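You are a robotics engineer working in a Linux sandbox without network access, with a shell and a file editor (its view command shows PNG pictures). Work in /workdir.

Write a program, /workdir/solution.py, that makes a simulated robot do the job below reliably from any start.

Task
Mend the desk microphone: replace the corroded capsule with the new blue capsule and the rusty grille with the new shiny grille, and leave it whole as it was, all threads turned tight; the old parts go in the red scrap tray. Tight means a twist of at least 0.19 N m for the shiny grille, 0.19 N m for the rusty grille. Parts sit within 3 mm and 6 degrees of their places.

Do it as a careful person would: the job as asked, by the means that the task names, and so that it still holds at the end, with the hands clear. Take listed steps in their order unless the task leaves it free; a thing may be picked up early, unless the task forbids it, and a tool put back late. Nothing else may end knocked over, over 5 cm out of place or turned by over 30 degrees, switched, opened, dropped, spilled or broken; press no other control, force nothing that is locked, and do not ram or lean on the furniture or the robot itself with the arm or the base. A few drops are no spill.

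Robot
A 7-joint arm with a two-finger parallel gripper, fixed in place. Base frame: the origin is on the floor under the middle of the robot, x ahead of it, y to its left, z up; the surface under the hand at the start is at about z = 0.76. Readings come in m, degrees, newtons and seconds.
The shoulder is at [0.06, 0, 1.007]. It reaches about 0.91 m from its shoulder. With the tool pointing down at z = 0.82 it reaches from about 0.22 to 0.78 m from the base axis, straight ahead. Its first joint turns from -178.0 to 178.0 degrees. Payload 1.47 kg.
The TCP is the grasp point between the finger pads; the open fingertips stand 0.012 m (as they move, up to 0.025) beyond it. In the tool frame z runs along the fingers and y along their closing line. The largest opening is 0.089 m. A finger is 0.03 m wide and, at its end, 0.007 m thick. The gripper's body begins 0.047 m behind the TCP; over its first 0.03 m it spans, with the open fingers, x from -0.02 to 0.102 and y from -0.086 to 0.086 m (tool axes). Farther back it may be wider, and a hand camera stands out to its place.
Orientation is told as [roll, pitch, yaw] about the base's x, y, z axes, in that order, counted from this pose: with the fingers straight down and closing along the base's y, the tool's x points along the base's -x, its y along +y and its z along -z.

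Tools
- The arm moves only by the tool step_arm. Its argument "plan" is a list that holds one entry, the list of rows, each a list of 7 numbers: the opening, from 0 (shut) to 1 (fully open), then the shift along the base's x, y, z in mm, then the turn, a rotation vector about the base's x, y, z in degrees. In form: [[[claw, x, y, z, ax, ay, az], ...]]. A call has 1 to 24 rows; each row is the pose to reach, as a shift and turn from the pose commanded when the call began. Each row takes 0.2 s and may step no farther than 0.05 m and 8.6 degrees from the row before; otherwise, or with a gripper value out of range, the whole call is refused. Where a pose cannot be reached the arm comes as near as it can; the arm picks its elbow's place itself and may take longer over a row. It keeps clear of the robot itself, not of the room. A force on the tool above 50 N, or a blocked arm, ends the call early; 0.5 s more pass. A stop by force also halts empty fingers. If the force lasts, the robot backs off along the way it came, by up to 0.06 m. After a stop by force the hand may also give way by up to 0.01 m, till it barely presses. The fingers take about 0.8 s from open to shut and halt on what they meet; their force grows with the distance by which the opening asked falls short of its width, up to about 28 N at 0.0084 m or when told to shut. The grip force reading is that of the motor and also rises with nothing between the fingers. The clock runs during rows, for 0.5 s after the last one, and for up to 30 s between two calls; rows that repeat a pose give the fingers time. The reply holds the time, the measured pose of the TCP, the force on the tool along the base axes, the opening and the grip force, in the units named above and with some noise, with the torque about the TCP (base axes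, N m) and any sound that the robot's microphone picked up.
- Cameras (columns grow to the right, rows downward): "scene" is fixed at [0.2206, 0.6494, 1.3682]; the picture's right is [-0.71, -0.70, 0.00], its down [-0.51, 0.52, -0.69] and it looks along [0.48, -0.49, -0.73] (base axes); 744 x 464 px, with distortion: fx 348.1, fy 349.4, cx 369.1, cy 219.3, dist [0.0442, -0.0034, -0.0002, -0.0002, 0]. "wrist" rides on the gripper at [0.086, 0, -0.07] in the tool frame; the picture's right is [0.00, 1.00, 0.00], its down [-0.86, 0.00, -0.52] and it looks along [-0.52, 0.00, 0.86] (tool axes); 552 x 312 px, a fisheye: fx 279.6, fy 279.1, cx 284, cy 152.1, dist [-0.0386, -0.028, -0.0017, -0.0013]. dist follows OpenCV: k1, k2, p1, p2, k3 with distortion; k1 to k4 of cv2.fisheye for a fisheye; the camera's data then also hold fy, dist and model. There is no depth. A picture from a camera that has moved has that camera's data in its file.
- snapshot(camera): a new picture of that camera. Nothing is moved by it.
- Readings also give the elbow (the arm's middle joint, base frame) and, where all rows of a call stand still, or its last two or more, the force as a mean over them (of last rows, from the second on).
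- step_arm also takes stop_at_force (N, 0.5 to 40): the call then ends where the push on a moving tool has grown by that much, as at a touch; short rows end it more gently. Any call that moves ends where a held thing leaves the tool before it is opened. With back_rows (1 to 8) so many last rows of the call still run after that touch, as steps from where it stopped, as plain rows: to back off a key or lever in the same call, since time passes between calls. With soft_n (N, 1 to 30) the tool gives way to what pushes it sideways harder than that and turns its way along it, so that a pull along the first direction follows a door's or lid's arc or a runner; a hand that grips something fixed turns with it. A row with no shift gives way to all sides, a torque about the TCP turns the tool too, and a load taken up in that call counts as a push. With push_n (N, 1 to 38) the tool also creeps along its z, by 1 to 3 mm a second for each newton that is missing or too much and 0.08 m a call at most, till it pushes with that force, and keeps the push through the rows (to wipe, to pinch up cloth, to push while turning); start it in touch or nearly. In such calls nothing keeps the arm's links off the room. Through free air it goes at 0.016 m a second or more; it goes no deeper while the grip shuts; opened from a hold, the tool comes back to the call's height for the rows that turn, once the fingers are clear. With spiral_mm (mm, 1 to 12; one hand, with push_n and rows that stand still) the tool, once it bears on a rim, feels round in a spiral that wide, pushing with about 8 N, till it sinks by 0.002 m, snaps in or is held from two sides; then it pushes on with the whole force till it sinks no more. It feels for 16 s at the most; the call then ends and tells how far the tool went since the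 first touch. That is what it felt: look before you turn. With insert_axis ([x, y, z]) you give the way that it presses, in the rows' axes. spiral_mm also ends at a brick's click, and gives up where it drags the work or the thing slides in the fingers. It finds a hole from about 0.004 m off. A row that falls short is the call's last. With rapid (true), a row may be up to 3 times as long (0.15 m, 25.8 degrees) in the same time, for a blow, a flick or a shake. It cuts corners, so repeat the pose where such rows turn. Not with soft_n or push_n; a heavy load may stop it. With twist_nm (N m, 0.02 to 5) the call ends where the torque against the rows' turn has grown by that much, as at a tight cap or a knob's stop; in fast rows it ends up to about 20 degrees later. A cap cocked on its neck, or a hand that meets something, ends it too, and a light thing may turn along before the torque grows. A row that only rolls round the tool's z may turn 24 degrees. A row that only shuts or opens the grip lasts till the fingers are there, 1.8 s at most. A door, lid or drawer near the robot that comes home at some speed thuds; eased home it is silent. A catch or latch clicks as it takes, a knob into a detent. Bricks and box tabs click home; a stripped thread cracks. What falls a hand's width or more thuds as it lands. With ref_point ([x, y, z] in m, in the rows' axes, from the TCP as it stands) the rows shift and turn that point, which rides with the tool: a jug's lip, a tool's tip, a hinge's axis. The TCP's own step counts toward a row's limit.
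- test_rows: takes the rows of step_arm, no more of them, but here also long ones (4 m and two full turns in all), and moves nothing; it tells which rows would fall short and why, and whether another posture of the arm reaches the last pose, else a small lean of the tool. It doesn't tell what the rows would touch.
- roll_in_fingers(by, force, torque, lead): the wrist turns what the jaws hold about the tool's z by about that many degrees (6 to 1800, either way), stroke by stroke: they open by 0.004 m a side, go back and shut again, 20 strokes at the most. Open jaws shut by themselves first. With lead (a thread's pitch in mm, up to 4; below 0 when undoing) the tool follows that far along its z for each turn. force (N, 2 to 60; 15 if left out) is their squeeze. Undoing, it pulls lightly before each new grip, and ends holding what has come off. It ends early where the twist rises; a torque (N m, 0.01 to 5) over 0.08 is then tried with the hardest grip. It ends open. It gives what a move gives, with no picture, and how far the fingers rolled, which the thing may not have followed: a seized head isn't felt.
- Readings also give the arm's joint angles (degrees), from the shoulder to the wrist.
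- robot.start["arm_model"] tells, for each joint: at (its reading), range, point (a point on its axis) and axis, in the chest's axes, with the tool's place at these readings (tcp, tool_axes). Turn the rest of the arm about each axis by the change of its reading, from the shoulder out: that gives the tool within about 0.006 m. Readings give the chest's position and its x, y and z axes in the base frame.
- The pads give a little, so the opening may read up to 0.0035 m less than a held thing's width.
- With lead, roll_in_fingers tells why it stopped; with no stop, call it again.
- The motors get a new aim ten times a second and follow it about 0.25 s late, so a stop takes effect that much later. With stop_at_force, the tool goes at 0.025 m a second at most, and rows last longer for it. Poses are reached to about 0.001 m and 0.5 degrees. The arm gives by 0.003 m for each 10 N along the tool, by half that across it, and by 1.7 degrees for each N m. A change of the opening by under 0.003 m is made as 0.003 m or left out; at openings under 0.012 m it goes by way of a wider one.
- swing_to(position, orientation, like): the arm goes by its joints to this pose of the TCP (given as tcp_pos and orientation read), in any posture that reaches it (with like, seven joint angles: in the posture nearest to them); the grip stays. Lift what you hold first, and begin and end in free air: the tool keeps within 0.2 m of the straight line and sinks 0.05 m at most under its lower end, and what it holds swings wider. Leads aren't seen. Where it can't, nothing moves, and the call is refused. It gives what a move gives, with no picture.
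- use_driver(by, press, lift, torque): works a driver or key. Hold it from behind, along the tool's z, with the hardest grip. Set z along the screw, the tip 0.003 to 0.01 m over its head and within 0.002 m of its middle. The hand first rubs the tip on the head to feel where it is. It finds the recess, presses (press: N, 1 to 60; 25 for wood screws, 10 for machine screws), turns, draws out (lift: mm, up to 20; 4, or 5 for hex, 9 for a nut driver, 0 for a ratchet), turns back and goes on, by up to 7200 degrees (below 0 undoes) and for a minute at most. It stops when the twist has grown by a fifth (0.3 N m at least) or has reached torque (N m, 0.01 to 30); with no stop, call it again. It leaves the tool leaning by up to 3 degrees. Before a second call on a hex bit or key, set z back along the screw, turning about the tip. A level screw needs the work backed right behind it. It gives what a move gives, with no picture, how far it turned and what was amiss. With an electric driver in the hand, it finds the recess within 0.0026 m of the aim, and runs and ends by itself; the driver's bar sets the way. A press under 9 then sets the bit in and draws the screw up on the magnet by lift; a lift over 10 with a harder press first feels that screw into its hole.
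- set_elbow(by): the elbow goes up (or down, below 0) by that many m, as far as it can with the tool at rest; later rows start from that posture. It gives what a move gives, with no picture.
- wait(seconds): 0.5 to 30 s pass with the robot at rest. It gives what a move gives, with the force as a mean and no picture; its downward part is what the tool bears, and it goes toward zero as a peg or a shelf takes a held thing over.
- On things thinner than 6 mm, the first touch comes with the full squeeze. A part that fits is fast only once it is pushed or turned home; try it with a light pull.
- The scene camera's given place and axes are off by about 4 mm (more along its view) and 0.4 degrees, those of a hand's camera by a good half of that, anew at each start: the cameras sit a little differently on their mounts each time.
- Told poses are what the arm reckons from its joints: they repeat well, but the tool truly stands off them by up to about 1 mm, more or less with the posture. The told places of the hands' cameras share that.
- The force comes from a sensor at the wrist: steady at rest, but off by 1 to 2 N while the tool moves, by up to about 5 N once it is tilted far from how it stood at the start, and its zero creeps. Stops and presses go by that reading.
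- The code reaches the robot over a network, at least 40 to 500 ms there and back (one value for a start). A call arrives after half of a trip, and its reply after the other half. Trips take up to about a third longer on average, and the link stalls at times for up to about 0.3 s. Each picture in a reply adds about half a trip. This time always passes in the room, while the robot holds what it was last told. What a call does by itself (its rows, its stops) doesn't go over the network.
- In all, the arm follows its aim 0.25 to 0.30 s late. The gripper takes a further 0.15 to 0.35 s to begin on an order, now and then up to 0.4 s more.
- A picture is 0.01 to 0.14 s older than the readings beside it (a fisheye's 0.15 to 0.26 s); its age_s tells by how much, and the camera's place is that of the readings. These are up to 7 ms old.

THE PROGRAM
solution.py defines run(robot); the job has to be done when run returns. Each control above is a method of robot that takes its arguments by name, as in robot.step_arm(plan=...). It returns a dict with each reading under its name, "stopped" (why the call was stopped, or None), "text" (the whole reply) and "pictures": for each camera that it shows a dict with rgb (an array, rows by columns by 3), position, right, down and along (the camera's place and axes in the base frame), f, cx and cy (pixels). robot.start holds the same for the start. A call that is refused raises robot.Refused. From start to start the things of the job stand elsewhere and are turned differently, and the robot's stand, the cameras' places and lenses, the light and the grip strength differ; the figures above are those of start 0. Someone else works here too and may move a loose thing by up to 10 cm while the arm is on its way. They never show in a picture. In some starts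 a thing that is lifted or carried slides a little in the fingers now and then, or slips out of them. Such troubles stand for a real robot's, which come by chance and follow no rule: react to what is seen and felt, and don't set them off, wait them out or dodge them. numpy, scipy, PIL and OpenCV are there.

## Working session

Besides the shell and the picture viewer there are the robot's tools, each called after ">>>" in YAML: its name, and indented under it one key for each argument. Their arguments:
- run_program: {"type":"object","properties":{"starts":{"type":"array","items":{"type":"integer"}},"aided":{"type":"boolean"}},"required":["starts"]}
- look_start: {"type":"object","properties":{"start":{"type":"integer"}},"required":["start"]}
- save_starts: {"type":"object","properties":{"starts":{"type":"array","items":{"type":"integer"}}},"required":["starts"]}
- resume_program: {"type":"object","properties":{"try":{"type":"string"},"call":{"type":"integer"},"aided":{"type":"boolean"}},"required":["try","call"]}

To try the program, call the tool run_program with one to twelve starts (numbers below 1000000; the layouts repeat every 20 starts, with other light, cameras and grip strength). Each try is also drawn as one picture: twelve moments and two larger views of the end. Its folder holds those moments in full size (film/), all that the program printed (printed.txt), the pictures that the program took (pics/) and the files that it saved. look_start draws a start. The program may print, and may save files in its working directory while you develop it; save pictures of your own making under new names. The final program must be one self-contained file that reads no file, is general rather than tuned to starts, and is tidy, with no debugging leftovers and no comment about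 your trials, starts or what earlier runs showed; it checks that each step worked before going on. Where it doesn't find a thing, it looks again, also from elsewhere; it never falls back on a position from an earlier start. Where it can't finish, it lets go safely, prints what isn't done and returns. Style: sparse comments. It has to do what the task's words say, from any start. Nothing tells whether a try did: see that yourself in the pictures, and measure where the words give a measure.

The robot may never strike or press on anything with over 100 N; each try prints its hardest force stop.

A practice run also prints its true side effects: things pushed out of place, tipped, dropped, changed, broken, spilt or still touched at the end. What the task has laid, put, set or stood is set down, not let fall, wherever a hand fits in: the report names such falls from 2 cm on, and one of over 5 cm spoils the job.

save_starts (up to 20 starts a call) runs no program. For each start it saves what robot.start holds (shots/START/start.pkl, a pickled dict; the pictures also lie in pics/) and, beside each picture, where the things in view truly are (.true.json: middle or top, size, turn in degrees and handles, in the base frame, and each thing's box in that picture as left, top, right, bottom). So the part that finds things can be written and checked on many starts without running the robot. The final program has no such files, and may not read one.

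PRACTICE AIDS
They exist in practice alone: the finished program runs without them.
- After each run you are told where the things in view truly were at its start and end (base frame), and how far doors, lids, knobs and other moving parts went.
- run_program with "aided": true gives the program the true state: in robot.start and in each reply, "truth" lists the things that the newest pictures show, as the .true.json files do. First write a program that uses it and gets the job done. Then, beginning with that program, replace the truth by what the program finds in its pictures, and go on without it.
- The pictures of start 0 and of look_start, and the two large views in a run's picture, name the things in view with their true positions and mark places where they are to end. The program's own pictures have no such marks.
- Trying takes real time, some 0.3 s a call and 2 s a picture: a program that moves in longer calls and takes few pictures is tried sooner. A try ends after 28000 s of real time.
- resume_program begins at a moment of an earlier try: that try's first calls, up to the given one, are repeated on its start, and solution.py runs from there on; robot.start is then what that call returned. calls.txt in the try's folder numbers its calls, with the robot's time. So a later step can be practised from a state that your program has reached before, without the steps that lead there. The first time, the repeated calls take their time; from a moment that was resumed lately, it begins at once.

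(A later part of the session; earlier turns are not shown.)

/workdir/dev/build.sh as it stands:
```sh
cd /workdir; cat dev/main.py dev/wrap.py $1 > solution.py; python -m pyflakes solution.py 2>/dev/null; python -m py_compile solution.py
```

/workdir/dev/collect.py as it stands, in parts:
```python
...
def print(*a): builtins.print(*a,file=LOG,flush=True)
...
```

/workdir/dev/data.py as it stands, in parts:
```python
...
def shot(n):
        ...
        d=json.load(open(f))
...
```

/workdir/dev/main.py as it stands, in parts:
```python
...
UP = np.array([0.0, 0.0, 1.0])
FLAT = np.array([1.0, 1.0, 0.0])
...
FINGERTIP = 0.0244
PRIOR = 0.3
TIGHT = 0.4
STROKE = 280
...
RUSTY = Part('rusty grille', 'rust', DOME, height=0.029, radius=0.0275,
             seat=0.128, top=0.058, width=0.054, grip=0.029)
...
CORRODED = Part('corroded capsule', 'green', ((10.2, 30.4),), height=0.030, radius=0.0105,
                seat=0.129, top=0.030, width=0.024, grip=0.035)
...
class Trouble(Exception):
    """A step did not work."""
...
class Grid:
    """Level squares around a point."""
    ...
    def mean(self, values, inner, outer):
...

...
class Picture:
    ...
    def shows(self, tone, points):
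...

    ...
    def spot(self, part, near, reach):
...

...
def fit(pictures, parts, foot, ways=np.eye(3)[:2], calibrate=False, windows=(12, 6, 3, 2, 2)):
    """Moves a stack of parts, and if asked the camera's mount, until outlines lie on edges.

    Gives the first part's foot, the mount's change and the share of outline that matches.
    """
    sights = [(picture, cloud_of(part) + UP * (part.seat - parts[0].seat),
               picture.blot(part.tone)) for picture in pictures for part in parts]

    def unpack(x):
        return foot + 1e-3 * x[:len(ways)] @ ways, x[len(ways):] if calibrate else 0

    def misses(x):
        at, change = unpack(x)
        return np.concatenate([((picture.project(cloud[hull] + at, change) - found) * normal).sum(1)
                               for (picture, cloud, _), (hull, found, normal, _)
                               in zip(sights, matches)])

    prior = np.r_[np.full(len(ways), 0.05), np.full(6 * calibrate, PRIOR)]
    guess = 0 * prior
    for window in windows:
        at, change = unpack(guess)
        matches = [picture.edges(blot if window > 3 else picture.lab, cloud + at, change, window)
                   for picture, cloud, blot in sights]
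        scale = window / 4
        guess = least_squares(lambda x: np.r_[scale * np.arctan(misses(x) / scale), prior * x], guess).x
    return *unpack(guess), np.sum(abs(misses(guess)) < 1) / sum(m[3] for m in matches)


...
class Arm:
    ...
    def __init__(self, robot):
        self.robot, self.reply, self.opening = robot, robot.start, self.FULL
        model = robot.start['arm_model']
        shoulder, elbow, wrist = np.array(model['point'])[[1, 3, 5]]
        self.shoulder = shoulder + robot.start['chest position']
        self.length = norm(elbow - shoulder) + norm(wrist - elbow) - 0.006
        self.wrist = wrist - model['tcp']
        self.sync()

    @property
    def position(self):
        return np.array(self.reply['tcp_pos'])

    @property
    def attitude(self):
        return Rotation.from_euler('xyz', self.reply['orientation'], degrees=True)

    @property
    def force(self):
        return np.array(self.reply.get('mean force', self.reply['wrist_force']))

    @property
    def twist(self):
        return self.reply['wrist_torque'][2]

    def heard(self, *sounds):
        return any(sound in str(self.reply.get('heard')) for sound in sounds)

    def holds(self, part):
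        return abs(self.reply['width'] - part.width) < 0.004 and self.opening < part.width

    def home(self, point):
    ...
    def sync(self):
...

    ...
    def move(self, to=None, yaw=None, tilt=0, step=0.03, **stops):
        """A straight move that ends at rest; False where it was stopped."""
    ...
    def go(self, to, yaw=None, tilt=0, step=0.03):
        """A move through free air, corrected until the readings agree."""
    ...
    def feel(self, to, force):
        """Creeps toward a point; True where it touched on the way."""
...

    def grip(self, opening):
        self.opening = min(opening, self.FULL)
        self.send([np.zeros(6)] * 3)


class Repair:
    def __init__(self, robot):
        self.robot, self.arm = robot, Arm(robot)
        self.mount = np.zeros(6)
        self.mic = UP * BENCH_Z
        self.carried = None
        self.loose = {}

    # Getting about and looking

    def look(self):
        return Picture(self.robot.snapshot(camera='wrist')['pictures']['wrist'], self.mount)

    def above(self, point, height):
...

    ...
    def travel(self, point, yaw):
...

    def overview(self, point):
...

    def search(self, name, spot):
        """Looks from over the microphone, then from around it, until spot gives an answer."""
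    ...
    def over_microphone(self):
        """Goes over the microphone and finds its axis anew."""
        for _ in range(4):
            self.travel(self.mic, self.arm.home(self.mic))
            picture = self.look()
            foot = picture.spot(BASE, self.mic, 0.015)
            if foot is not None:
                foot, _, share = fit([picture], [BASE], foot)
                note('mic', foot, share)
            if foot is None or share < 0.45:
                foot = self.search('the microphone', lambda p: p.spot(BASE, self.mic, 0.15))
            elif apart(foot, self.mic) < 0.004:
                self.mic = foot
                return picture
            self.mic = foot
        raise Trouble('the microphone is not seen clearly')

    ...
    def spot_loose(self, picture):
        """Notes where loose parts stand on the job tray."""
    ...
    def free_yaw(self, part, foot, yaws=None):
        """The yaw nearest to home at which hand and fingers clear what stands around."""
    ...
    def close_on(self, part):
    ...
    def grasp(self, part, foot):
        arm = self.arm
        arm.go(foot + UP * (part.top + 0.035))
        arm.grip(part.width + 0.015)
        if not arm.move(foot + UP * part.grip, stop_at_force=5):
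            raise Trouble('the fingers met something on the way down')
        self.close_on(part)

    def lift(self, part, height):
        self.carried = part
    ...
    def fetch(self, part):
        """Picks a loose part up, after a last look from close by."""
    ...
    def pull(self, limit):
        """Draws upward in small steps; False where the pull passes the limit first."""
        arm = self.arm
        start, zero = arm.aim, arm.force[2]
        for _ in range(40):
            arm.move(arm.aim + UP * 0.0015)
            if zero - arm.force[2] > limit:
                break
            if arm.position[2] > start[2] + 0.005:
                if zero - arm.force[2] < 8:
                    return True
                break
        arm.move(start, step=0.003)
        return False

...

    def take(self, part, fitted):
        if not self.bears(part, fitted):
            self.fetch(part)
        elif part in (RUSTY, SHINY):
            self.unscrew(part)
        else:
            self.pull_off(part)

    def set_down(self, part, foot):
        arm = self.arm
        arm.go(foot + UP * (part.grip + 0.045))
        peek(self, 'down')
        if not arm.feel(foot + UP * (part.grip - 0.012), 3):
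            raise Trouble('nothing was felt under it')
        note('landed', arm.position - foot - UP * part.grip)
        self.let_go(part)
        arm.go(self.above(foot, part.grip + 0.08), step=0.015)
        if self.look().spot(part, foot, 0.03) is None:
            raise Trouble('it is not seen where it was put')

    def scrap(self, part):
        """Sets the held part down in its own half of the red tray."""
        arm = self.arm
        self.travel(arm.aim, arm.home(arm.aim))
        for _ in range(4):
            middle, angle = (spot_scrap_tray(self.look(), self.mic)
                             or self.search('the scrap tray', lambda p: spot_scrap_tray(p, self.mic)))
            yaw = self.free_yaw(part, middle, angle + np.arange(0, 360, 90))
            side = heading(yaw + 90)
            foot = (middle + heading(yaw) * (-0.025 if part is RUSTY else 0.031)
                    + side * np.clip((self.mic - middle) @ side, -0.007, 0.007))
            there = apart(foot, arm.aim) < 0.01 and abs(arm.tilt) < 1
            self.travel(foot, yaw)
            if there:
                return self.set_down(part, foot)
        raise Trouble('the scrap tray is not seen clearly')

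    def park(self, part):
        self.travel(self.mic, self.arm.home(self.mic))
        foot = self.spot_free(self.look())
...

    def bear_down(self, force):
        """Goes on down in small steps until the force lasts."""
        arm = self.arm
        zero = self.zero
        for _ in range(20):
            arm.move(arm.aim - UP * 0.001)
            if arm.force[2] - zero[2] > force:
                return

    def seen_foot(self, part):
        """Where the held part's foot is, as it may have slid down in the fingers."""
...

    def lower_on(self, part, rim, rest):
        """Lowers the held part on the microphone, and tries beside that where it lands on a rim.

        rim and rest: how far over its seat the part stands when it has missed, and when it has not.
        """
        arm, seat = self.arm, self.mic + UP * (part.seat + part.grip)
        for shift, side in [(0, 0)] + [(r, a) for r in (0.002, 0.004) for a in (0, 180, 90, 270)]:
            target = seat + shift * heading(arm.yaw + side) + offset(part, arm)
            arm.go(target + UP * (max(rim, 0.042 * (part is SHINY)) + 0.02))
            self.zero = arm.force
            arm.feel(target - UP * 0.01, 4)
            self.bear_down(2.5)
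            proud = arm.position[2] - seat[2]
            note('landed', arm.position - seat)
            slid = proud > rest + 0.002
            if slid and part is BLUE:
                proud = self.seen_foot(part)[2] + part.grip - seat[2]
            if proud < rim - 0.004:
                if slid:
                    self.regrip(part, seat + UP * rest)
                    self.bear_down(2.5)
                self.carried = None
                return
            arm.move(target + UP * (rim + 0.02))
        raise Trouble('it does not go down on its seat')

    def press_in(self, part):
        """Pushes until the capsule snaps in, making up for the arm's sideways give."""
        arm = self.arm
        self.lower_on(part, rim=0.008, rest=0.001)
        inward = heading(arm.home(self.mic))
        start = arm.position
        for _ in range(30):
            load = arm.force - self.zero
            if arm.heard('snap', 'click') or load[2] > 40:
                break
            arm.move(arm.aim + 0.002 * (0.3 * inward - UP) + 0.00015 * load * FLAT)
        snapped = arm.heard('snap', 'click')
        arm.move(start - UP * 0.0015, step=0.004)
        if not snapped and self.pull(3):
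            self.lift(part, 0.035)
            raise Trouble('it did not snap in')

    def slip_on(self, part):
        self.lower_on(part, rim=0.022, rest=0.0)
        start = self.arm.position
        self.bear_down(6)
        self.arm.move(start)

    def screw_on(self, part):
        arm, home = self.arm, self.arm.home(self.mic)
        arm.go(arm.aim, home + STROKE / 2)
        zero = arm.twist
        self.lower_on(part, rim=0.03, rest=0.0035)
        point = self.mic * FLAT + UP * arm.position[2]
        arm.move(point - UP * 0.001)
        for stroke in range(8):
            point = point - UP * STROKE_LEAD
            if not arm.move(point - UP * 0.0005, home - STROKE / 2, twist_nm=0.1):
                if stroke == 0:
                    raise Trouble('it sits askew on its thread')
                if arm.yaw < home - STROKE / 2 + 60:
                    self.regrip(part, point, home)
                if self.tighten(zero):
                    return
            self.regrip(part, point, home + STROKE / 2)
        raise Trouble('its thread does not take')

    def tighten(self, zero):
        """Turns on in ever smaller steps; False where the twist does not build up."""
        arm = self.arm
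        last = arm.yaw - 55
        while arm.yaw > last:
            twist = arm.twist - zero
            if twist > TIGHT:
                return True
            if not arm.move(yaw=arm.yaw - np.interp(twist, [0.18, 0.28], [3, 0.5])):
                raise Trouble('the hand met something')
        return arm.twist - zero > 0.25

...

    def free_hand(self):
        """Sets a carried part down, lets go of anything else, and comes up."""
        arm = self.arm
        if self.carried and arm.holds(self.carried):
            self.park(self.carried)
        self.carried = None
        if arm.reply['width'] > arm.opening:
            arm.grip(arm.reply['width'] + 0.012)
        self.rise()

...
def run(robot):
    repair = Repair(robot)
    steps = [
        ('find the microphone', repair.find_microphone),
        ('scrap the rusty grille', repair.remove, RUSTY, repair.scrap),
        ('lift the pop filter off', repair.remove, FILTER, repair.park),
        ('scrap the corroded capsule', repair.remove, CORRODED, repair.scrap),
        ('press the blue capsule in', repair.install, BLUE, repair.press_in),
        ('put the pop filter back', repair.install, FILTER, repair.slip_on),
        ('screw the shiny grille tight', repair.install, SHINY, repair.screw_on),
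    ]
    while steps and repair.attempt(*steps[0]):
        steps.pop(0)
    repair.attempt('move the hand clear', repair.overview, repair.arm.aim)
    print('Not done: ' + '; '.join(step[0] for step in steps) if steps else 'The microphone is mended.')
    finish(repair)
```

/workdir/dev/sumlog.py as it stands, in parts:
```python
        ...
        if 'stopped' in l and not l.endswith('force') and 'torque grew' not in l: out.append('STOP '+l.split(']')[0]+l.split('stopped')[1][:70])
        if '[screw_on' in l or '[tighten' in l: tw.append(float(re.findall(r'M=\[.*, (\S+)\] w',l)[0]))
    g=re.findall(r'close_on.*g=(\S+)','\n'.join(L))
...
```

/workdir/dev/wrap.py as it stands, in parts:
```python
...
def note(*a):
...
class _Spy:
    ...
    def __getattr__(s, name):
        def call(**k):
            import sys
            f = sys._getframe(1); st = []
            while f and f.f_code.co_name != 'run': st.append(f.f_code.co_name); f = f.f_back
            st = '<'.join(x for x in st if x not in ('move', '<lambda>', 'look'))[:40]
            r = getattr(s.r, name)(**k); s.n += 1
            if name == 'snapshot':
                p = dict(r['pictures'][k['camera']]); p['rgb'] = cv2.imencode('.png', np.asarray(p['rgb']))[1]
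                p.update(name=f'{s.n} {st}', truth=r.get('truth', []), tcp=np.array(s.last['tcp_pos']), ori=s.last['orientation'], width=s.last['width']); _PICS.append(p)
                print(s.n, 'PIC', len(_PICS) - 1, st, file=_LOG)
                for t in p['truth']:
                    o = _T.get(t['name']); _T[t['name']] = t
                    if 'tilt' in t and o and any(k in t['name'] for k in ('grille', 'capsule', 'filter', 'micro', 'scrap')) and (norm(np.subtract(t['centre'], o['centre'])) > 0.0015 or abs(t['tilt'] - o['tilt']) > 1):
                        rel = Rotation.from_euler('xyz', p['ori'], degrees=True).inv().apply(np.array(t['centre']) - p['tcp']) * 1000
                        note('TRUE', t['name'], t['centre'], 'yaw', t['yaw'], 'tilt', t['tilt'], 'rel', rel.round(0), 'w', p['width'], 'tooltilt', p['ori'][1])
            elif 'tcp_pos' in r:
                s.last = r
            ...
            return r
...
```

```bash
cd /workdir && for d in runs/016_start*; do echo -n "$d: "; awk '/STEP put the pop filter back/{c++} c==1' $d/log.txt | awk '/STEP screw/{exit} {print}' | grep -E "lower_on|slip_on|bear_down" | sed -E 's/.* p=\[[^,]*, [^,]*, ([^]]*)\].* F=\[[^,]*, [^,]*, ([^]]*)\].*/\1:\2/' | tr '\n' ' ' | cut -c1-330; echo; done
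```

```text
runs/016_start22: 0.9712:-0.17 0.9427:-2.5 0.9434:-0.57 0.9434:2.14 0.9433:4.07 0.9414:1.36 0.9308:0.0 0.9308:0.12 0.93:0.34 0.9292:0.16 0.9292:0.47 0.9292:2.05 0.9291:4.02 0.9278:4.36 0.927:4.35 0.927:5.58 0.927:7.2 0.9289:0.35 

runs/016_start23: 0.9691:-0.9 0.9391:-2.5 0.9398:-1.14 0.9398:1.73 0.9386:-0.05 0.9293:-0.83 0.9294:-0.73 0.9276:-0.4 0.9278:-0.35 0.9277:1.41 0.9274:2.96 0.9267:3.25 0.9256:3.18 0.9256:4.43 0.9256:5.9 0.9277:-0.48 

runs/016_start28: 0.9707:-0.26 0.9394:-2.0 0.9401:-0.28 0.9401:2.62 0.9391:0.85 0.9309:0.2 0.931:0.38 0.9289:0.45 0.929:0.48 0.929:2.83 0.9284:3.66 0.9275:3.65 0.9266:3.59 0.9265:4.84 0.9265:6.91 0.929:0.3 

runs/016_start29: 0.9712:-0.31 0.9416:-1.9 0.9424:-0.24 0.9423:2.21 0.9411:0.84 0.9306:-0.11 0.9306:0.05 0.9293:0.05 0.9293:0.24 0.9292:2.22 0.9285:3.41 0.9277:3.49 0.927:3.49 0.9266:4.51 0.9266:6.06 0.9286:0.13 

runs/016_start30: 
runs/016_start31: 0.9714:-0.53 0.9294:0.8 0.9294:2.12 0.9294:4.03 0.9294:5.57 0.9295:1.41 

runs/016_start32: 0.9709:-0.5 0.9711:0.02 0.9406:-2.0 0.9409:-2.31 0.9409:-0.71 0.9409:1.85 0.9406:3.46 0.9388:0.84 0.9312:0.08 0.9312:0.18 0.9289:0.1 0.929:1.21 0.929:2.66 0.9287:3.57 0.9275:3.63 0.9264:3.79 0.9264:5.32 0.9264:6.47 0.9285:0.11 

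runs/016_start33: 0.9701:-0.35 0.9393:-3.3 0.9404:-1.34 0.9404:1.69 0.9401:3.36 0.9384:0.98 0.9307:0.03 0.9308:0.22 0.9289:-0.05 0.929:0.07 0.929:0.06 0.929:2.12 0.9287:3.59 0.9274:3.5 0.927:3.48 0.9261:4.55 0.9261:5.52 0.9261:7.05 0.9276:-0.01 

runs/016_start34: 0.97:-0.18 0.9399:-2.8 0.9405:-0.81 0.9405:1.64 0.9401:3.69 0.9391:1.14 0.9299:0.01 0.9302:0.08 0.9281:0.21 0.9281:0.3 0.9281:2.38 0.9276:3.58 0.9271:3.58 0.9262:3.57 0.9259:5.92 0.9285:0.26 

runs/016_start35: 0.9703:-0.07 0.929:1.5 0.929:2.88 0.929:4.54 0.9289:6.12 0.929:1.24 

runs/016_start36: 0.9709:-0.58 0.9295:0.7 0.9295:1.73 0.9295:3.43 0.9295:4.69 0.9295:5.96 0.9295:0.51 

runs/016_start37: 0.9713:-0.36 0.9295:0.9 0.9295:2.42 0.9295:4.17 0.9295:5.67 0.9295:0.91 
```

```bash
cd /workdir && awk '/STEP screw the shiny/{c++} c==1' runs/015_start22/log.txt | cut -c1-215 | sed -E 's/ t=[0-9.]+//; s/ j7=[-0-9.]+//' | tail -42
```

```text
211 [go<stroke_back<screw_on<install] p=[0.3758, 0.4467, 0.9249] o=[0.2, 0.0, 14.6] F=[0.4, 0.01, 0.37] M=[0.06, 0.06, 0.0] w=0.0659 g=0.0  
212 [grip<close_on<stroke_back<screw_on<insta] p=[0.3758, 0.4467, 0.925] o=[0.2, 0.0, 14.6] F=[0.42, -0.05, 0.5] M=[0.04, 0.05, 0.03] w=0.0528 g=27.7  
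213 [screw_on<install] p=[0.3764, 0.447, 0.9245] o=[0.3, 0.2, -162.4] F=[2.5, 0.6, 2.3] M=[-0.04, 0.04, 0.05] w=0.0528 g=27.9  
214 [screw_on<install] p=[0.3762, 0.4466, 0.9242] o=[0.3, 0.1, 94.3] F=[0.69, -0.08, 3.24] M=[0.01, 0.06, 0.06] w=0.0528 g=27.4  
215 [grip<let_go<stroke_back<screw_on<install] p=[0.3762, 0.4465, 0.9231] o=[0.3, 0.1, 94.8] F=[0.36, 0.13, 1.41] M=[0.01, 0.02, 0.01] w=0.0656 g=0.1  
216 [go<stroke_back<screw_on<install] p=[0.3763, 0.4464, 0.9243] o=[0.3, 0.1, 94.8] F=[0.07, 0.07, 0.2] M=[0.01, 0.0, 0.01] w=0.0656 g=0.1  
217 [go<stroke_back<screw_on<install] p=[0.3765, 0.4463, 0.9238] o=[0.0, 0.1, -88.3] F=[0.7, 0.0, 0.0] M=[0.0, 0.1, 0.01] w=0.0656 g=0.0  
218 [go<stroke_back<screw_on<install] p=[0.376, 0.4467, 0.9236] o=[0.1, 0.0, 14.4] F=[0.14, 0.17, 0.19] M=[0.01, 0.07, 0.0] w=0.0656 g=0.0  
219 [grip<close_on<stroke_back<screw_on<insta] p=[0.3761, 0.4466, 0.9239] o=[0.1, 0.0, 14.7] F=[0.22, -0.09, 0.31] M=[0.02, 0.02, -0.02] w=0.0541 g=27.2  
220 [screw_on<install] p=[0.3764, 0.447, 0.9233] o=[0.1, 0.0, -162.1] F=[0.5, -0.3, 0.5] M=[0.0, 0.03, 0.03] w=0.0541 g=28.1  
221 [screw_on<install] p=[0.3764, 0.4467, 0.9232] o=[0.1, 0.0, 154.9] F=[0.0, 0.2, 0.0] M=[-0.02, 0.02, -0.14] w=0.0541 g=28.2  stopped in row 8: the torque grew by the amount asked
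222 [screw_on<install] p=[0.3764, 0.4467, 0.9232] o=[0.1, 0.0, 152.9] F=[0.07, -0.25, 0.28] M=[0.01, 0.03, 0.18] w=0.0541 g=27.7  
223 [screw_on<install] p=[0.3764, 0.4467, 0.9232] o=[0.1, 0.0, 149.9] F=[0.44, -0.29, 0.62] M=[0.01, 0.02, 0.19] w=0.0541 g=27.3  
224 [screw_on<install] p=[0.3764, 0.4467, 0.9231] o=[0.1, 0.0, 146.8] F=[0.27, -0.04, 0.26] M=[-0.05, 0.0, 0.25] w=0.0541 g=28.0  
225 [screw_on<install] p=[0.3764, 0.4467, 0.9231] o=[0.1, 0.0, 146.0] F=[0.24, 0.1, 0.3] M=[-0.05, 0.01, 0.28] w=0.0541 g=27.9  
226 [screw_on<install] p=[0.3764, 0.4467, 0.9231] o=[0.1, 0.0, 144.9] F=[0.16, 0.0, 0.18] M=[-0.02, 0.02, 0.28] w=0.0541 g=27.6  
227 [screw_on<install] p=[0.3764, 0.4467, 0.9231] o=[0.1, 0.0, 143.9] F=[0.3, 0.12, 0.35] M=[-0.05, 0.06, 0.3] w=0.0541 g=27.4  
228 [screw_on<install] p=[0.3764, 0.4467, 0.9231] o=[0.2, 0.0, 142.8] F=[0.46, -0.05, 0.21] M=[-0.03, 0.07, 0.28] w=0.0541 g=28.0  
229 [screw_on<install] p=[0.3764, 0.4467, 0.9231] o=[0.2, 0.0, 141.9] F=[0.33, 0.04, 0.32] M=[-0.07, 0.05, 0.33] w=0.0541 g=27.5  
230 [screw_on<install] p=[0.3764, 0.4467, 0.9231] o=[0.2, 0.0, 140.9] F=[0.41, -0.17, 0.29] M=[0.0, 0.04, 0.3] w=0.0541 g=27.9  
231 [screw_on<install] p=[0.3764, 0.4467, 0.9231] o=[0.2, 0.0, 140.0] F=[0.43, -0.28, 0.23] M=[0.02, 0.02, 0.35] w=0.0541 g=27.5  
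232 [screw_on<install] p=[0.3764, 0.4467, 0.9231] o=[0.2, 0.0, 139.0] F=[0.57, -0.23, 0.54] M=[0.05, 0.07, 0.32] w=0.0541 g=26.9  
233 [screw_on<install] p=[0.3764, 0.4467, 0.9231] o=[0.2, 0.0, 138.1] F=[0.42, -0.26, 0.34] M=[-0.01, 0.05, 0.35] w=0.0541 g=27.9  
234 [screw_on<install] p=[0.3764, 0.4467, 0.9231] o=[0.2, -0.1, 137.1] F=[0.54, -0.25, 0.26] M=[0.02, 0.08, 0.32] w=0.0541 g=26.7  
235 [screw_on<install] p=[0.3764, 0.4467, 0.9231] o=[0.3, -0.1, 136.2] F=[0.55, -0.25, 0.24] M=[-0.03, 0.04, 0.35] w=0.0541 g=27.2  
236 [screw_on<install] p=[0.3763, 0.4467, 0.9231] o=[0.2, 0.1, 135.2] F=[0.83, 0.22, 0.4] M=[-0.05, 0.2, 0.31] w=0.0541 g=27.3  
237 [screw_on<install] p=[0.3764, 0.4467, 0.9231] o=[0.3, 0.0, 134.2] F=[0.38, 0.0, 0.37] M=[0.03, 0.02, 0.34] w=0.0541 g=27.3  
238 [screw_on<install] p=[0.3764, 0.4467, 0.923] o=[0.3, 0.0, 133.4] F=[0.39, -0.19, 0.23] M=[-0.02, 0.02, 0.44] w=0.0541 g=27.6  
239 [grip<let_go<install] p=[0.3763, 0.4467, 0.9231] o=[-0.1, 0.3, 132.4] F=[0.31, 0.09, 0.32] M=[-0.05, 0.05, 0.01] w=0.0659 g=0.2  
240 [go<lift<install] p=[0.3763, 0.4468, 0.9536] o=[-0.1, 0.3, 132.4] F=[0.25, 0.0, 0.1] M=[0.02, 0.03, 0.0] w=0.0659 g=0.1  
241 [go<lift<install] p=[0.3763, 0.4466, 0.9534] o=[0.0, -0.4, 131.9] F=[0.22, -0.02, -0.03] M=[0.03, 0.03, 0.0] w=0.0659 g=0.1  
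242 [go<rise<travel<over_microphone<uppermost] p=[0.3763, 0.4468, 1.0006] o=[0.0, -0.4, 131.9] F=[0.05, 0.03, 0.28] M=[-0.03, 0.01, 0.01] w=0.0701 g=0.1  
243 [go<travel<over_microphone<uppermost<inst] p=[0.3768, 0.446, 1.0] o=[0.1, -0.4, -125.3] F=[0.06, 0.05, 0.1] M=[0.0, 0.01, 0.01] w=0.0701 g=0.1  
244 [go<travel<over_microphone<uppermost<inst] p=[0.3758, 0.4471, 1.0001] o=[-0.2, 0.0, -125.4] F=[0.1, 0.06, 0.07] M=[0.02, 0.04, 0.01] w=0.0701 g=0.0  
245 PIC 41 over_microphone<uppermost<install
   # TRUE shiny grille [0.376, 0.447, 0.922] yaw 79.0 tilt 0 rel [-0.0, 0.0, -78.0] w 0.0701 tooltilt 0.0
   # mic [0.3762, 0.4466, 0.7654] 0.7935
246 [go<feel_top<uppermost<install] p=[0.3758, 0.447, 0.996] o=[-0.2, 0.0, -125.4] F=[-0.01, 0.21, 0.16] M=[-0.02, -0.03, 0.01] w=0.0701 g=0.0  
247 [grip<feel_top<uppermost<install] p=[0.3758, 0.447, 0.9961] o=[-0.2, 0.0, -125.4] F=[-0.04, 0.2, 0.26] M=[0.0, 0.0, 0.01] w=0.0 g=22.6  
248 [feel<feel_top<uppermost<install] p=[0.3758, 0.4474, 0.9758] o=[-0.2, 0.0, -125.4] F=[-0.3, -0.2, 0.8] M=[0.0, -0.02, 0.02] w=0.0 g=23.0  stopped in row 11: force
249 [go<feel_top<uppermost<install] p=[0.3755, 0.4467, 0.9956] o=[-0.2, 0.0, -125.4] F=[0.1, 0.04, 0.29] M=[-0.04, 0.02, 0.01] w=0.0 g=22.1  
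   # crown -0.0
```

```bash
cd /workdir/dev && python - <<'E'
s=open('main.py').read()
def rep(a,b):
    global s
    assert s.count(a)==1,(s.count(a),a)
    s=s.replace(a,b)
rep("PRIOR = 0.3\n","")
rep("np.full(6 * calibrate, PRIOR)","np.full(6 * calibrate, 0.3)")
rep("""        self.carried = None
        self.loose = {}

""","""        self.loose = {}
        self.carried = None
        self.taken_from = None

""")
rep("""            raise Trouble('the fingers met something on the way down')
        self.close_on(part)
""","""            raise Trouble('the fingers met something on the way down')
        self.close_on(part)
        self.taken_from = foot
""")
rep("""    def take(self, part, fitted):
        if not self.bears""","""    def take(self, part, fitted):
        if self.carried is part:
            return
        if not self.bears""")
rep("""        arm.go(self.above(foot, part.grip + 0.08), step=0.015)
        if self.look().spot(part, foot, 0.03) is None:
            raise Trouble('it is not seen where it was put')
""","""        arm.go(self.above(foot, part.grip + 0.08), step=0.015)
        return self.look().spot(part, foot, 0.02) is not None
""")
rep("""    def set_down(self, part, foot):
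        arm = self.arm
""","""    def set_down(self, part, foot):
        \"\"\"Lowers the held part until it stands; True where it is then seen there.\"\"\"
        arm = self.arm
""")
rep("""            if there:
                return self.set_down(part, foot)
        raise Trouble('the scrap tray is not seen clearly')
""","""            if there:
                if not self.set_down(part, foot) and part in self.spot_loose(self.overview(self.mic)):
                    raise Trouble('it did not stay in the tray')
                return
        raise Trouble('the scrap tray is not seen clearly')
""")
rep("""        for _ in range(4):
            if foot is not None:
                note('park', foot)
                self.travel(foot, self.free_yaw(part, foot))
                if self.look().shows('blue', Grid(foot, 0.02).points).mean() > 0.97:
                    return self.set_down(part, foot)
            foot = self.search('a free place', self.spot_free)
""","""        for _ in range(4):
            if foot is not None:
                note('park', foot)
                self.travel(foot, self.free_yaw(part, foot))
                if self.look().shows('blue', Grid(foot, 0.018).points).mean() > 0.95:
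                    return self.set_down(part, foot)
            foot = self.search('a free place', self.spot_free)
""")
rep("""    def bear_down(self, force):
        \"\"\"Goes on down in small steps until the force lasts.\"\"\"
        arm = self.arm
        zero = self.zero
        for _ in range(20):
            arm.move(arm.aim - UP * 0.001)
            if arm.force[2] - zero[2] > force:
                return

""","")
rep("""    def grip(self, opening):
""","""    def bear_down(self, force):
        \"\"\"Goes on down in small steps until the load lasts.\"\"\"
        for _ in range(20):
            self.move(self.aim - UP * 0.001)
            if self.load[2] > force:
                return

    def grip(self, opening):
""")
rep("""    @property
    def force(self):
        return np.array(self.reply.get('mean force', self.reply['wrist_force']))

    @property
    def twist(self):
        return self.reply['wrist_torque'][2]
""","""    @property
    def wrench(self):
        return np.r_[self.reply.get('mean force', self.reply['wrist_force']), self.reply['wrist_torque']]

    @property
    def load(self):
        return (self.wrench - self.zero)[:3]

    @property
    def twist(self):
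        return (self.wrench - self.zero)[5]

    def tare(self):
        self.zero = self.wrench
""")
rep("""        self.wrist = wrist - model['tcp']
        self.sync()
""","""        self.wrist = wrist - model['tcp']
        self.zero = self.wrench
        self.sync()
""")
rep("""        start, zero = arm.aim, arm.force[2]
        for _ in range(40):
            arm.move(arm.aim + UP * 0.0015)
            if zero - arm.force[2] > limit:
                break
            if arm.position[2] > start[2] + 0.005:
                if zero - arm.force[2] < 8:
""","""        start = arm.aim
        arm.tare()
        for _ in range(40):
            arm.move(arm.aim + UP * 0.0015)
            if -arm.load[2] > limit:
                break
            if arm.position[2] > start[2] + 0.005:
                if -arm.load[2] < 8:
""")
rep("def lower_on(self, part, rim, rest):","def lower_on(self, part, rim, rest, force=4):")
rep("""            self.zero = arm.force
            arm.feel(target - UP * 0.01, 4)
            self.bear_down(2.5)
""","""            arm.tare()
            arm.feel(target - UP * 0.01, force)
            arm.bear_down(force - 1.5)
""")
rep("""                    self.bear_down(2.5)
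""","""                    arm.bear_down(force - 1.5)
""")
rep("""            load = arm.force - self.zero
            if arm.heard('snap', 'click') or load[2] > 40:
                break
            arm.move(arm.aim + 0.002 * (0.3 * inward - UP) + 0.00015 * load * FLAT)
""","""            if arm.heard('snap', 'click') or arm.load[2] > 40:
                break
            arm.move(arm.aim + 0.002 * (0.3 * inward - UP) + 0.00015 * arm.load * FLAT)
""")
rep("""        self.lower_on(part, rim=0.022, rest=0.0)
        start = self.arm.position
        self.bear_down(6)
        self.arm.move(start)
""","""        self.lower_on(part, rim=0.022, rest=0.0, force=9)
        self.arm.move(self.mic * FLAT + UP * self.arm.position[2])
""")
rep("""        zero = arm.twist
""","")
rep("self.tighten(zero)","self.tighten()")
rep("def tighten(self, zero)","def tighten(self)")
rep("""            twist = arm.twist - zero
            if twist > TIGHT:
                return True
            if not arm.move(yaw=arm.yaw - np.interp(twist, [0.18, 0.28], [3, 0.5])):""","""            if arm.twist > TIGHT:
                return True
            if not arm.move(yaw=arm.yaw - np.interp(arm.twist, [0.18, 0.28], [3, 0.5])):""")
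rep("return arm.twist - zero > 0.25","return arm.twist > 0.25")
rep("""        if self.carried and arm.holds(self.carried):
            self.park(self.carried)
        self.carried = None
""","""        if part and arm.holds(part):
            try:
                self.park(part)
            except Trouble:
                self.travel(self.taken_from, self.free_yaw(part, self.taken_from))
                self.set_down(part, self.taken_from)
        self.carried = None
""")
rep("""lets go of anything else, and comes up.\"\"\"
        arm = self.arm
""","""lets go of anything else, and comes up.\"\"\"
        arm, part = self.arm, self.carried
""")
rep("""    def free_hand(self):""","""    def clear_up(self):
        for part in {RUSTY, CORRODED} & set(self.spot_loose(self.overview(self.mic))):
            self.fetch(part)
            self.scrap(part)

    def free_hand(self):""")
rep("""repair.screw_on),
""","""repair.screw_on),
        ('leave no old part outside the scrap tray', repair.clear_up),
""")
open('main.py','w').write(s)
E
cat > /workdir/dev/names.py <<'E'
import ast,sys,builtins,symtable
src=open(sys.argv[1]).read(); top=symtable.symtable(src,'s','exec'); G={s.get_name() for s in top.get_symbols() if s.is_assigned() or s.is_imported() or s.is_namespace()}|set(dir(builtins)); used=set()
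def walk(t):
    for s in t.get_symbols():
        if s.is_referenced(): used.add(s.get_name())
        if s.is_global() and s.is_referenced() and s.get_name() not in G: print('UNDEFINED',s.get_name(),'in',t.get_name())
    for c in t.get_children(): walk(c)
walk(top)
print('unused globals',[s.get_name() for s in top.get_symbols() if s.get_name() not in used])
tree=ast.parse(src); D=set(); U=set()
for n in ast.walk(tree):
    if isinstance(n,ast.FunctionDef): D.add(n.name)
    if isinstance(n,ast.ClassDef):
        for b in n.body:
            if isinstance(b,ast.Assign): D|={t.id for t in b.targets}
            if isinstance(b,ast.AnnAssign): D.add(b.target.id)
    if isinstance(n,ast.Attribute):
        if isinstance(n.ctx,ast.Store): D.add(n.attr)
        elif ast.unparse(n.value) in('self','arm','self.arm','repair','repair.arm','part','picture','grid'): U.add(n.attr)
print('undefined attrs',U-D,'unused',D-U-used)
E
cd /workdir; echo 'cd /workdir; cat dev/main.py dev/wrap.py $1 > solution.py; python dev/names.py solution.py' > dev/build.sh; sh dev/build.sh; python - <<'E'
import sys; sys.path.insert(0,'/workdir/dev')
from data import *
s,T=shot(0)
for n,t in T.items(): print(n,t.get('centre'),t.get('foot_top_z'),t.get('size'))
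E
```

```text
unused globals []
undefined attrs set() unused {'Refused', '__init__', '__getattr__'}
blue capsule [0.242, 0.419, 0.781] [0.766, 0.796] [0.024, 0.024, 0.03]
shiny grille [0.309, 0.472, 0.794] [0.765, 0.823] [0.055, 0.055, 0.058]
rusty grille [0.411, 0.341, 0.922] [0.893, 0.951] [0.055, 0.055, 0.058]
mic scrap None None [0.109, 0.119]
desk microphone [0.411, 0.341, 0.833] [0.765, 0.902] [0.12, 0.12, 0.137]
microphone job tray [0.396, 0.325, 0.767] [0.76, 0.774] [0.46, 0.2, 0.014]
red scrap tray [0.523, 0.224, 0.777] [0.765, 0.789] [0.115, 0.125, 0.024]
flat screwdriver [0.541, 0.52, 0.775] [0.76, 0.791] [0.214, 0.034, 0.031]
cross screwdriver [0.495, 0.552, 0.775] [0.76, 0.791] [0.204, 0.034, 0.031]
pliers [0.599, 0.447, 0.768] [0.758, 0.777] [0.173, 0.04, 0.016]
insulating tape [0.629, 0.347, 0.769] [0.76, 0.779] [0.062, 0.062, 0.019]
```

>>> run_program:
  starts: [30,22]
  aided: true

```text
start 30: the program ran to its end; ended at 522 s after 281 calls; force stops 0; side effects: none; picture: runs/017_start30/film.png
truly, at the start (base frame, m): blue capsule middle [0.242, 0.49, 0.781], turned -45.0 degrees; shiny grille middle [0.309, 0.542, 0.794], turned -45.0 degrees; rusty grille middle [0.411, 0.412, 0.922], turned -45.0 degrees; mic scrap top [0.523, 0.294, 0.769], turned -45.0 degrees; desk microphone middle [0.411, 0.412, 0.833], turned -45.0 degrees; microphone job tray middle [0.396, 0.396, 0.767], turned -45.0 degrees
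truly, at the end (base frame, m): shiny grille middle [0.413, 0.413, 0.922], turned 78.0 degrees; corroded capsule middle [0.497, 0.275, 0.784], turned -49.0 degrees; rusty grille middle [0.539, 0.318, 0.798], turned -150.0 degrees; mic scrap top [0.524, 0.295, 0.769], turned -45.0 degrees; desk microphone middle [0.413, 0.413, 0.833], turned -46.0 degrees; microphone job tray middle [0.396, 0.397, 0.767], turned -45.0 degrees; red scrap tray middle [0.524, 0.295, 0.777], turned -45.0 degrees
The microphone is mended.

start 22: the program ran to its end; ended at 611 s after 275 calls; force stops 0; side effects: none; picture: runs/017_start22/film.png
truly, at the start (base frame, m): blue capsule middle [0.207, 0.525, 0.781], turned -45.0 degrees; shiny grille middle [0.273, 0.578, 0.794], turned -45.0 degrees; rusty grille middle [0.376, 0.447, 0.922], turned -45.0 degrees; mic scrap top [0.488, 0.33, 0.769], turned -45.0 degrees; red scrap tray middle [0.488, 0.33, 0.777], turned -45.0 degrees; microphone leaflet middle [0.697, 0.122, 0.893], turned -45.0 degrees; desk microphone middle [0.376, 0.447, 0.833], turned -45.0 degrees
truly, at the end (base frame, m): shiny grille middle [0.377, 0.447, 0.922], turned 78.0 degrees; corroded capsule middle [0.461, 0.311, 0.784], turned -55.0 degrees; rusty grille middle [0.502, 0.352, 0.798], turned -154.0 degrees; mic scrap top [0.488, 0.33, 0.769], turned -45.0 degrees; desk microphone middle [0.377, 0.447, 0.833], turned -46.0 degrees; microphone job tray middle [0.361, 0.431, 0.767], turned -45.0 degrees; red scrap tray middle [0.488, 0.33, 0.777], turned -45.0 degrees
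The microphone is mended.
```

```bash
cd /workdir && python dev/sumlog.py 017; for s in 22 30; do grep tighten runs/017_start$s/log.txt | sed -E 's/.* o=\[[^,]*, [^,]*, ([^]]*)\].* M=\[[^,]*, [^,]*, ([^]]*)\].*/\1:\2/' | tr '\n' ' '; echo; done; awk '/STEP put the pop/{c++} c==1' runs/017_start22/log.txt | grep -E "lower_on|slip_on|let_go" | head -12| cut -c1-215 | sed -E 's/ t=[0-9.]+//; s/ j7=[-0-9.]+//'
```

```text
017_start22 g ['27.8'] crown0.2 L0.4 L0.0 pop0 L-0.2 L0.0 snap24 crown-0.1 L0.0 crown0.1 L3.4 crown0.2 | tw []
017_start30 g ['27.9'] crown0.0 L0.9 L0.4 pop-1 L0.6 L0.2 snap31 crown0.3 L-0.4 crown0.0 L2.7 crown0.1 | tw []
-127.7:0.19 -130.5:0.26 -131.6:0.24 -133.4:0.28 -134.1:0.3 -134.6:0.3 -135.1:0.29 -135.6:0.31 -136.1:0.32 -136.6:0.32 -137.1:0.33 -137.5:0.33 -138.0:0.34 -138.5:0.33 -139.3:0.35 -139.7:0.34 -140.2:0.34 -140.7:0.33 -141.1:0.35 -141.6:0.33 -142.0:0.34 -142.5:0.33 -142.9:0.34 -143.8:0.34 -144.2:0.32 -144.7:0.34 -144.9:0.47 
-133.0:0.15 -135.8:0.21 -137.7:0.23 -139.1:0.24 -140.5:0.24 -141.5:0.29 -142.0:0.25 -143.0:0.32 -143.5:0.31 -144.0:0.28 -144.4:0.33 -145.1:0.34 -145.5:0.34 -146.0:0.31 -146.4:0.33 -147.1:0.34 -147.5:0.32 -148.0:0.33 -148.4:0.33 -149.0:0.33 -149.5:0.29 -150.0:0.33 -150.6:0.33 -151.0:0.33 -151.4:0.34 -151.5:0.53 
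174 [send<go<lower_on<slip_on<install<attempt] p=[0.3761, 0.4469, 0.9711] o=[0.0, 0.0, -125.0] F=[0.28, 0.24, -0.22] M=[0.0, 0.01, 0.01] w=0.0352 g=16.5  
175 [send<feel<lower_on<slip_on<install<attem] p=[0.3762, 0.4474, 0.9293] o=[0.1, 0.1, -125.0] F=[0.4, 0.1, 1.0] M=[-0.01, -0.02, 0.02] w=0.0352 g=16.6  stopped in row 21: force
176 [send<bear_down<lower_on<slip_on<install<] p=[0.3762, 0.4473, 0.9293] o=[0.0, 0.1, -125.0] F=[0.5, 2.31, 1.98] M=[0.0, 0.02, 0.01] w=0.0352 g=16.7  
177 [send<bear_down<lower_on<slip_on<install<] p=[0.3762, 0.4473, 0.9293] o=[0.1, 0.1, -125.0] F=[-0.51, 0.18, 4.41] M=[0.03, 0.05, 0.03] w=0.0352 g=15.9  
178 [send<bear_down<lower_on<slip_on<install<] p=[0.3762, 0.4473, 0.9293] o=[0.1, 0.1, -125.0] F=[-0.96, -0.58, 5.93] M=[0.0, 0.0, 0.02] w=0.0352 g=16.4  
179 [send<bear_down<lower_on<slip_on<install<] p=[0.3762, 0.4474, 0.9292] o=[0.1, 0.2, -125.0] F=[-1.47, -1.26, 7.49] M=[-0.05, -0.01, 0.01] w=0.0352 g=16.5  
180 [send<slip_on<install<attempt] p=[0.3762, 0.4471, 0.9293] o=[0.1, 0.1, -125.0] F=[0.52, 2.08, 1.17] M=[0.0, 0.03, 0.03] w=0.0352 g=16.3  
181 [send<grip<let_go<install<attempt] p=[0.3761, 0.4472, 0.9293] o=[0.1, 0.1, -125.0] F=[0.18, 0.26, 0.54] M=[-0.03, 0.04, 0.02] w=0.0477 g=0.0  
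207 [send<go<lower_on<screw_on<install<attemp] p=[0.3766, 0.446, 0.9842] o=[0.0, -0.1, 14.3] F=[0.29, 0.11, -0.52] M=[-0.01, 0.0, 0.01] w=0.0541 g=28.2  
208 [send<feel<lower_on<screw_on<install<atte] p=[0.3765, 0.447, 0.9256] o=[-0.1, -0.1, 14.3] F=[1.0, 3.3, 0.0] M=[-0.14, 0.03, 0.01] w=0.0541 g=27.9  stopped in row 24: force
209 [send<bear_down<lower_on<screw_on<install] p=[0.3765, 0.447, 0.9256] o=[-0.1, -0.1, 14.3] F=[0.6, 2.81, 1.17] M=[-0.15, 0.04, 0.01] w=0.0541 g=27.5  
210 [send<bear_down<lower_on<screw_on<install] p=[0.3765, 0.4469, 0.9256] o=[-0.1, -0.1, 14.3] F=[0.17, 2.3, 3.05] M=[-0.18, 0.07, 0.0] w=0.0541 g=27.7  
```

View /workdir/runs/017_start30/film.png

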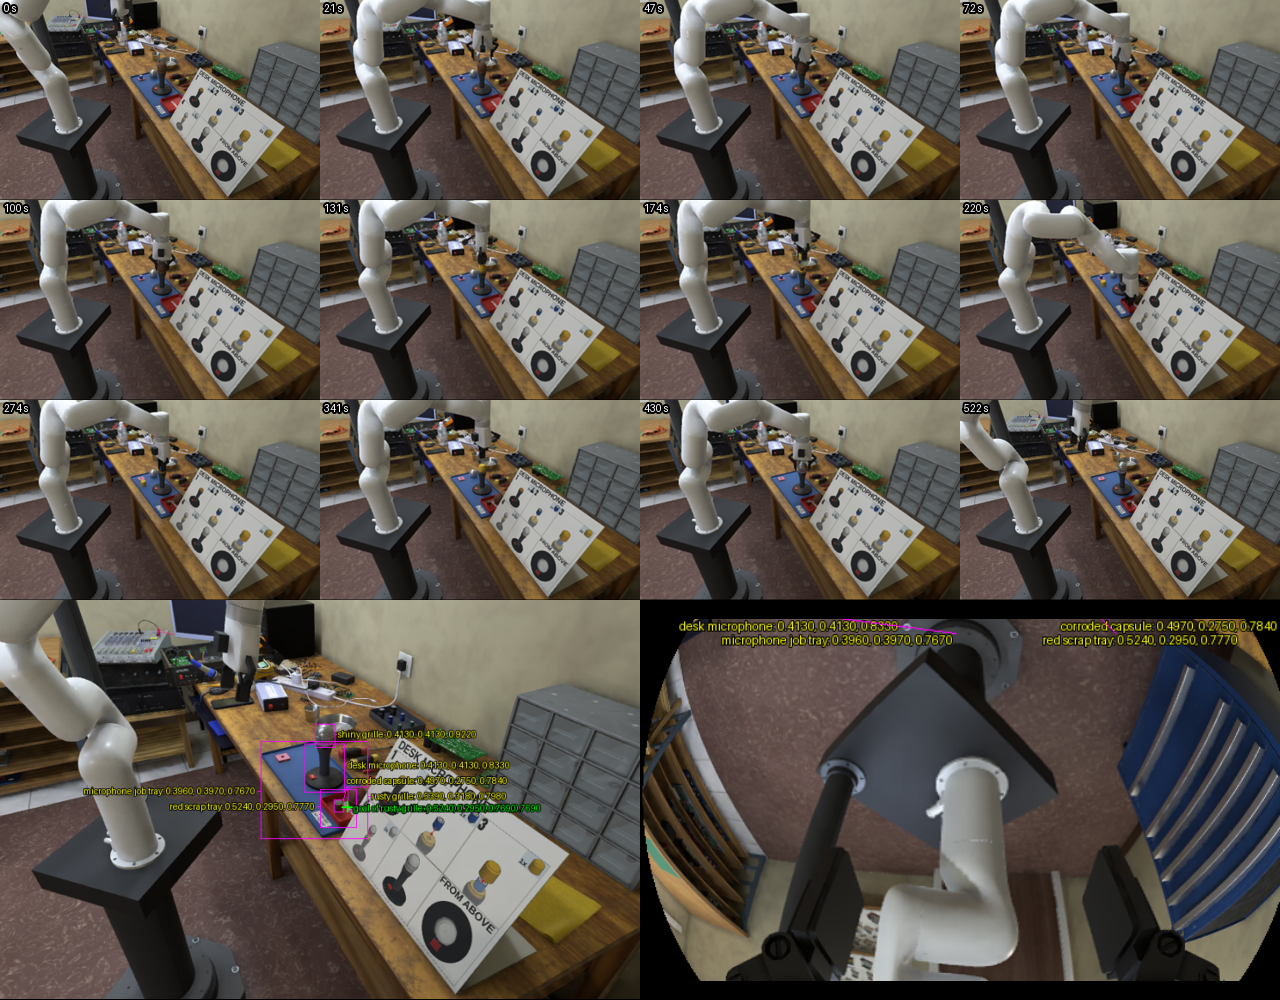

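```bash
cd /workdir && sed -i "s/if '\[screw_on' in l or '\[tighten' in l:/if '<tighten' in l:/" dev/sumlog.py && sed -i "s/if x not in ('move', '<lambda>', 'look')/if x not in ('move', '<lambda>', 'look', 'attempt')/" dev/wrap.py && sh dev/build.sh
```

```text
unused globals []
undefined attrs set() unused {'Refused', '__getattr__', '__init__'}
```

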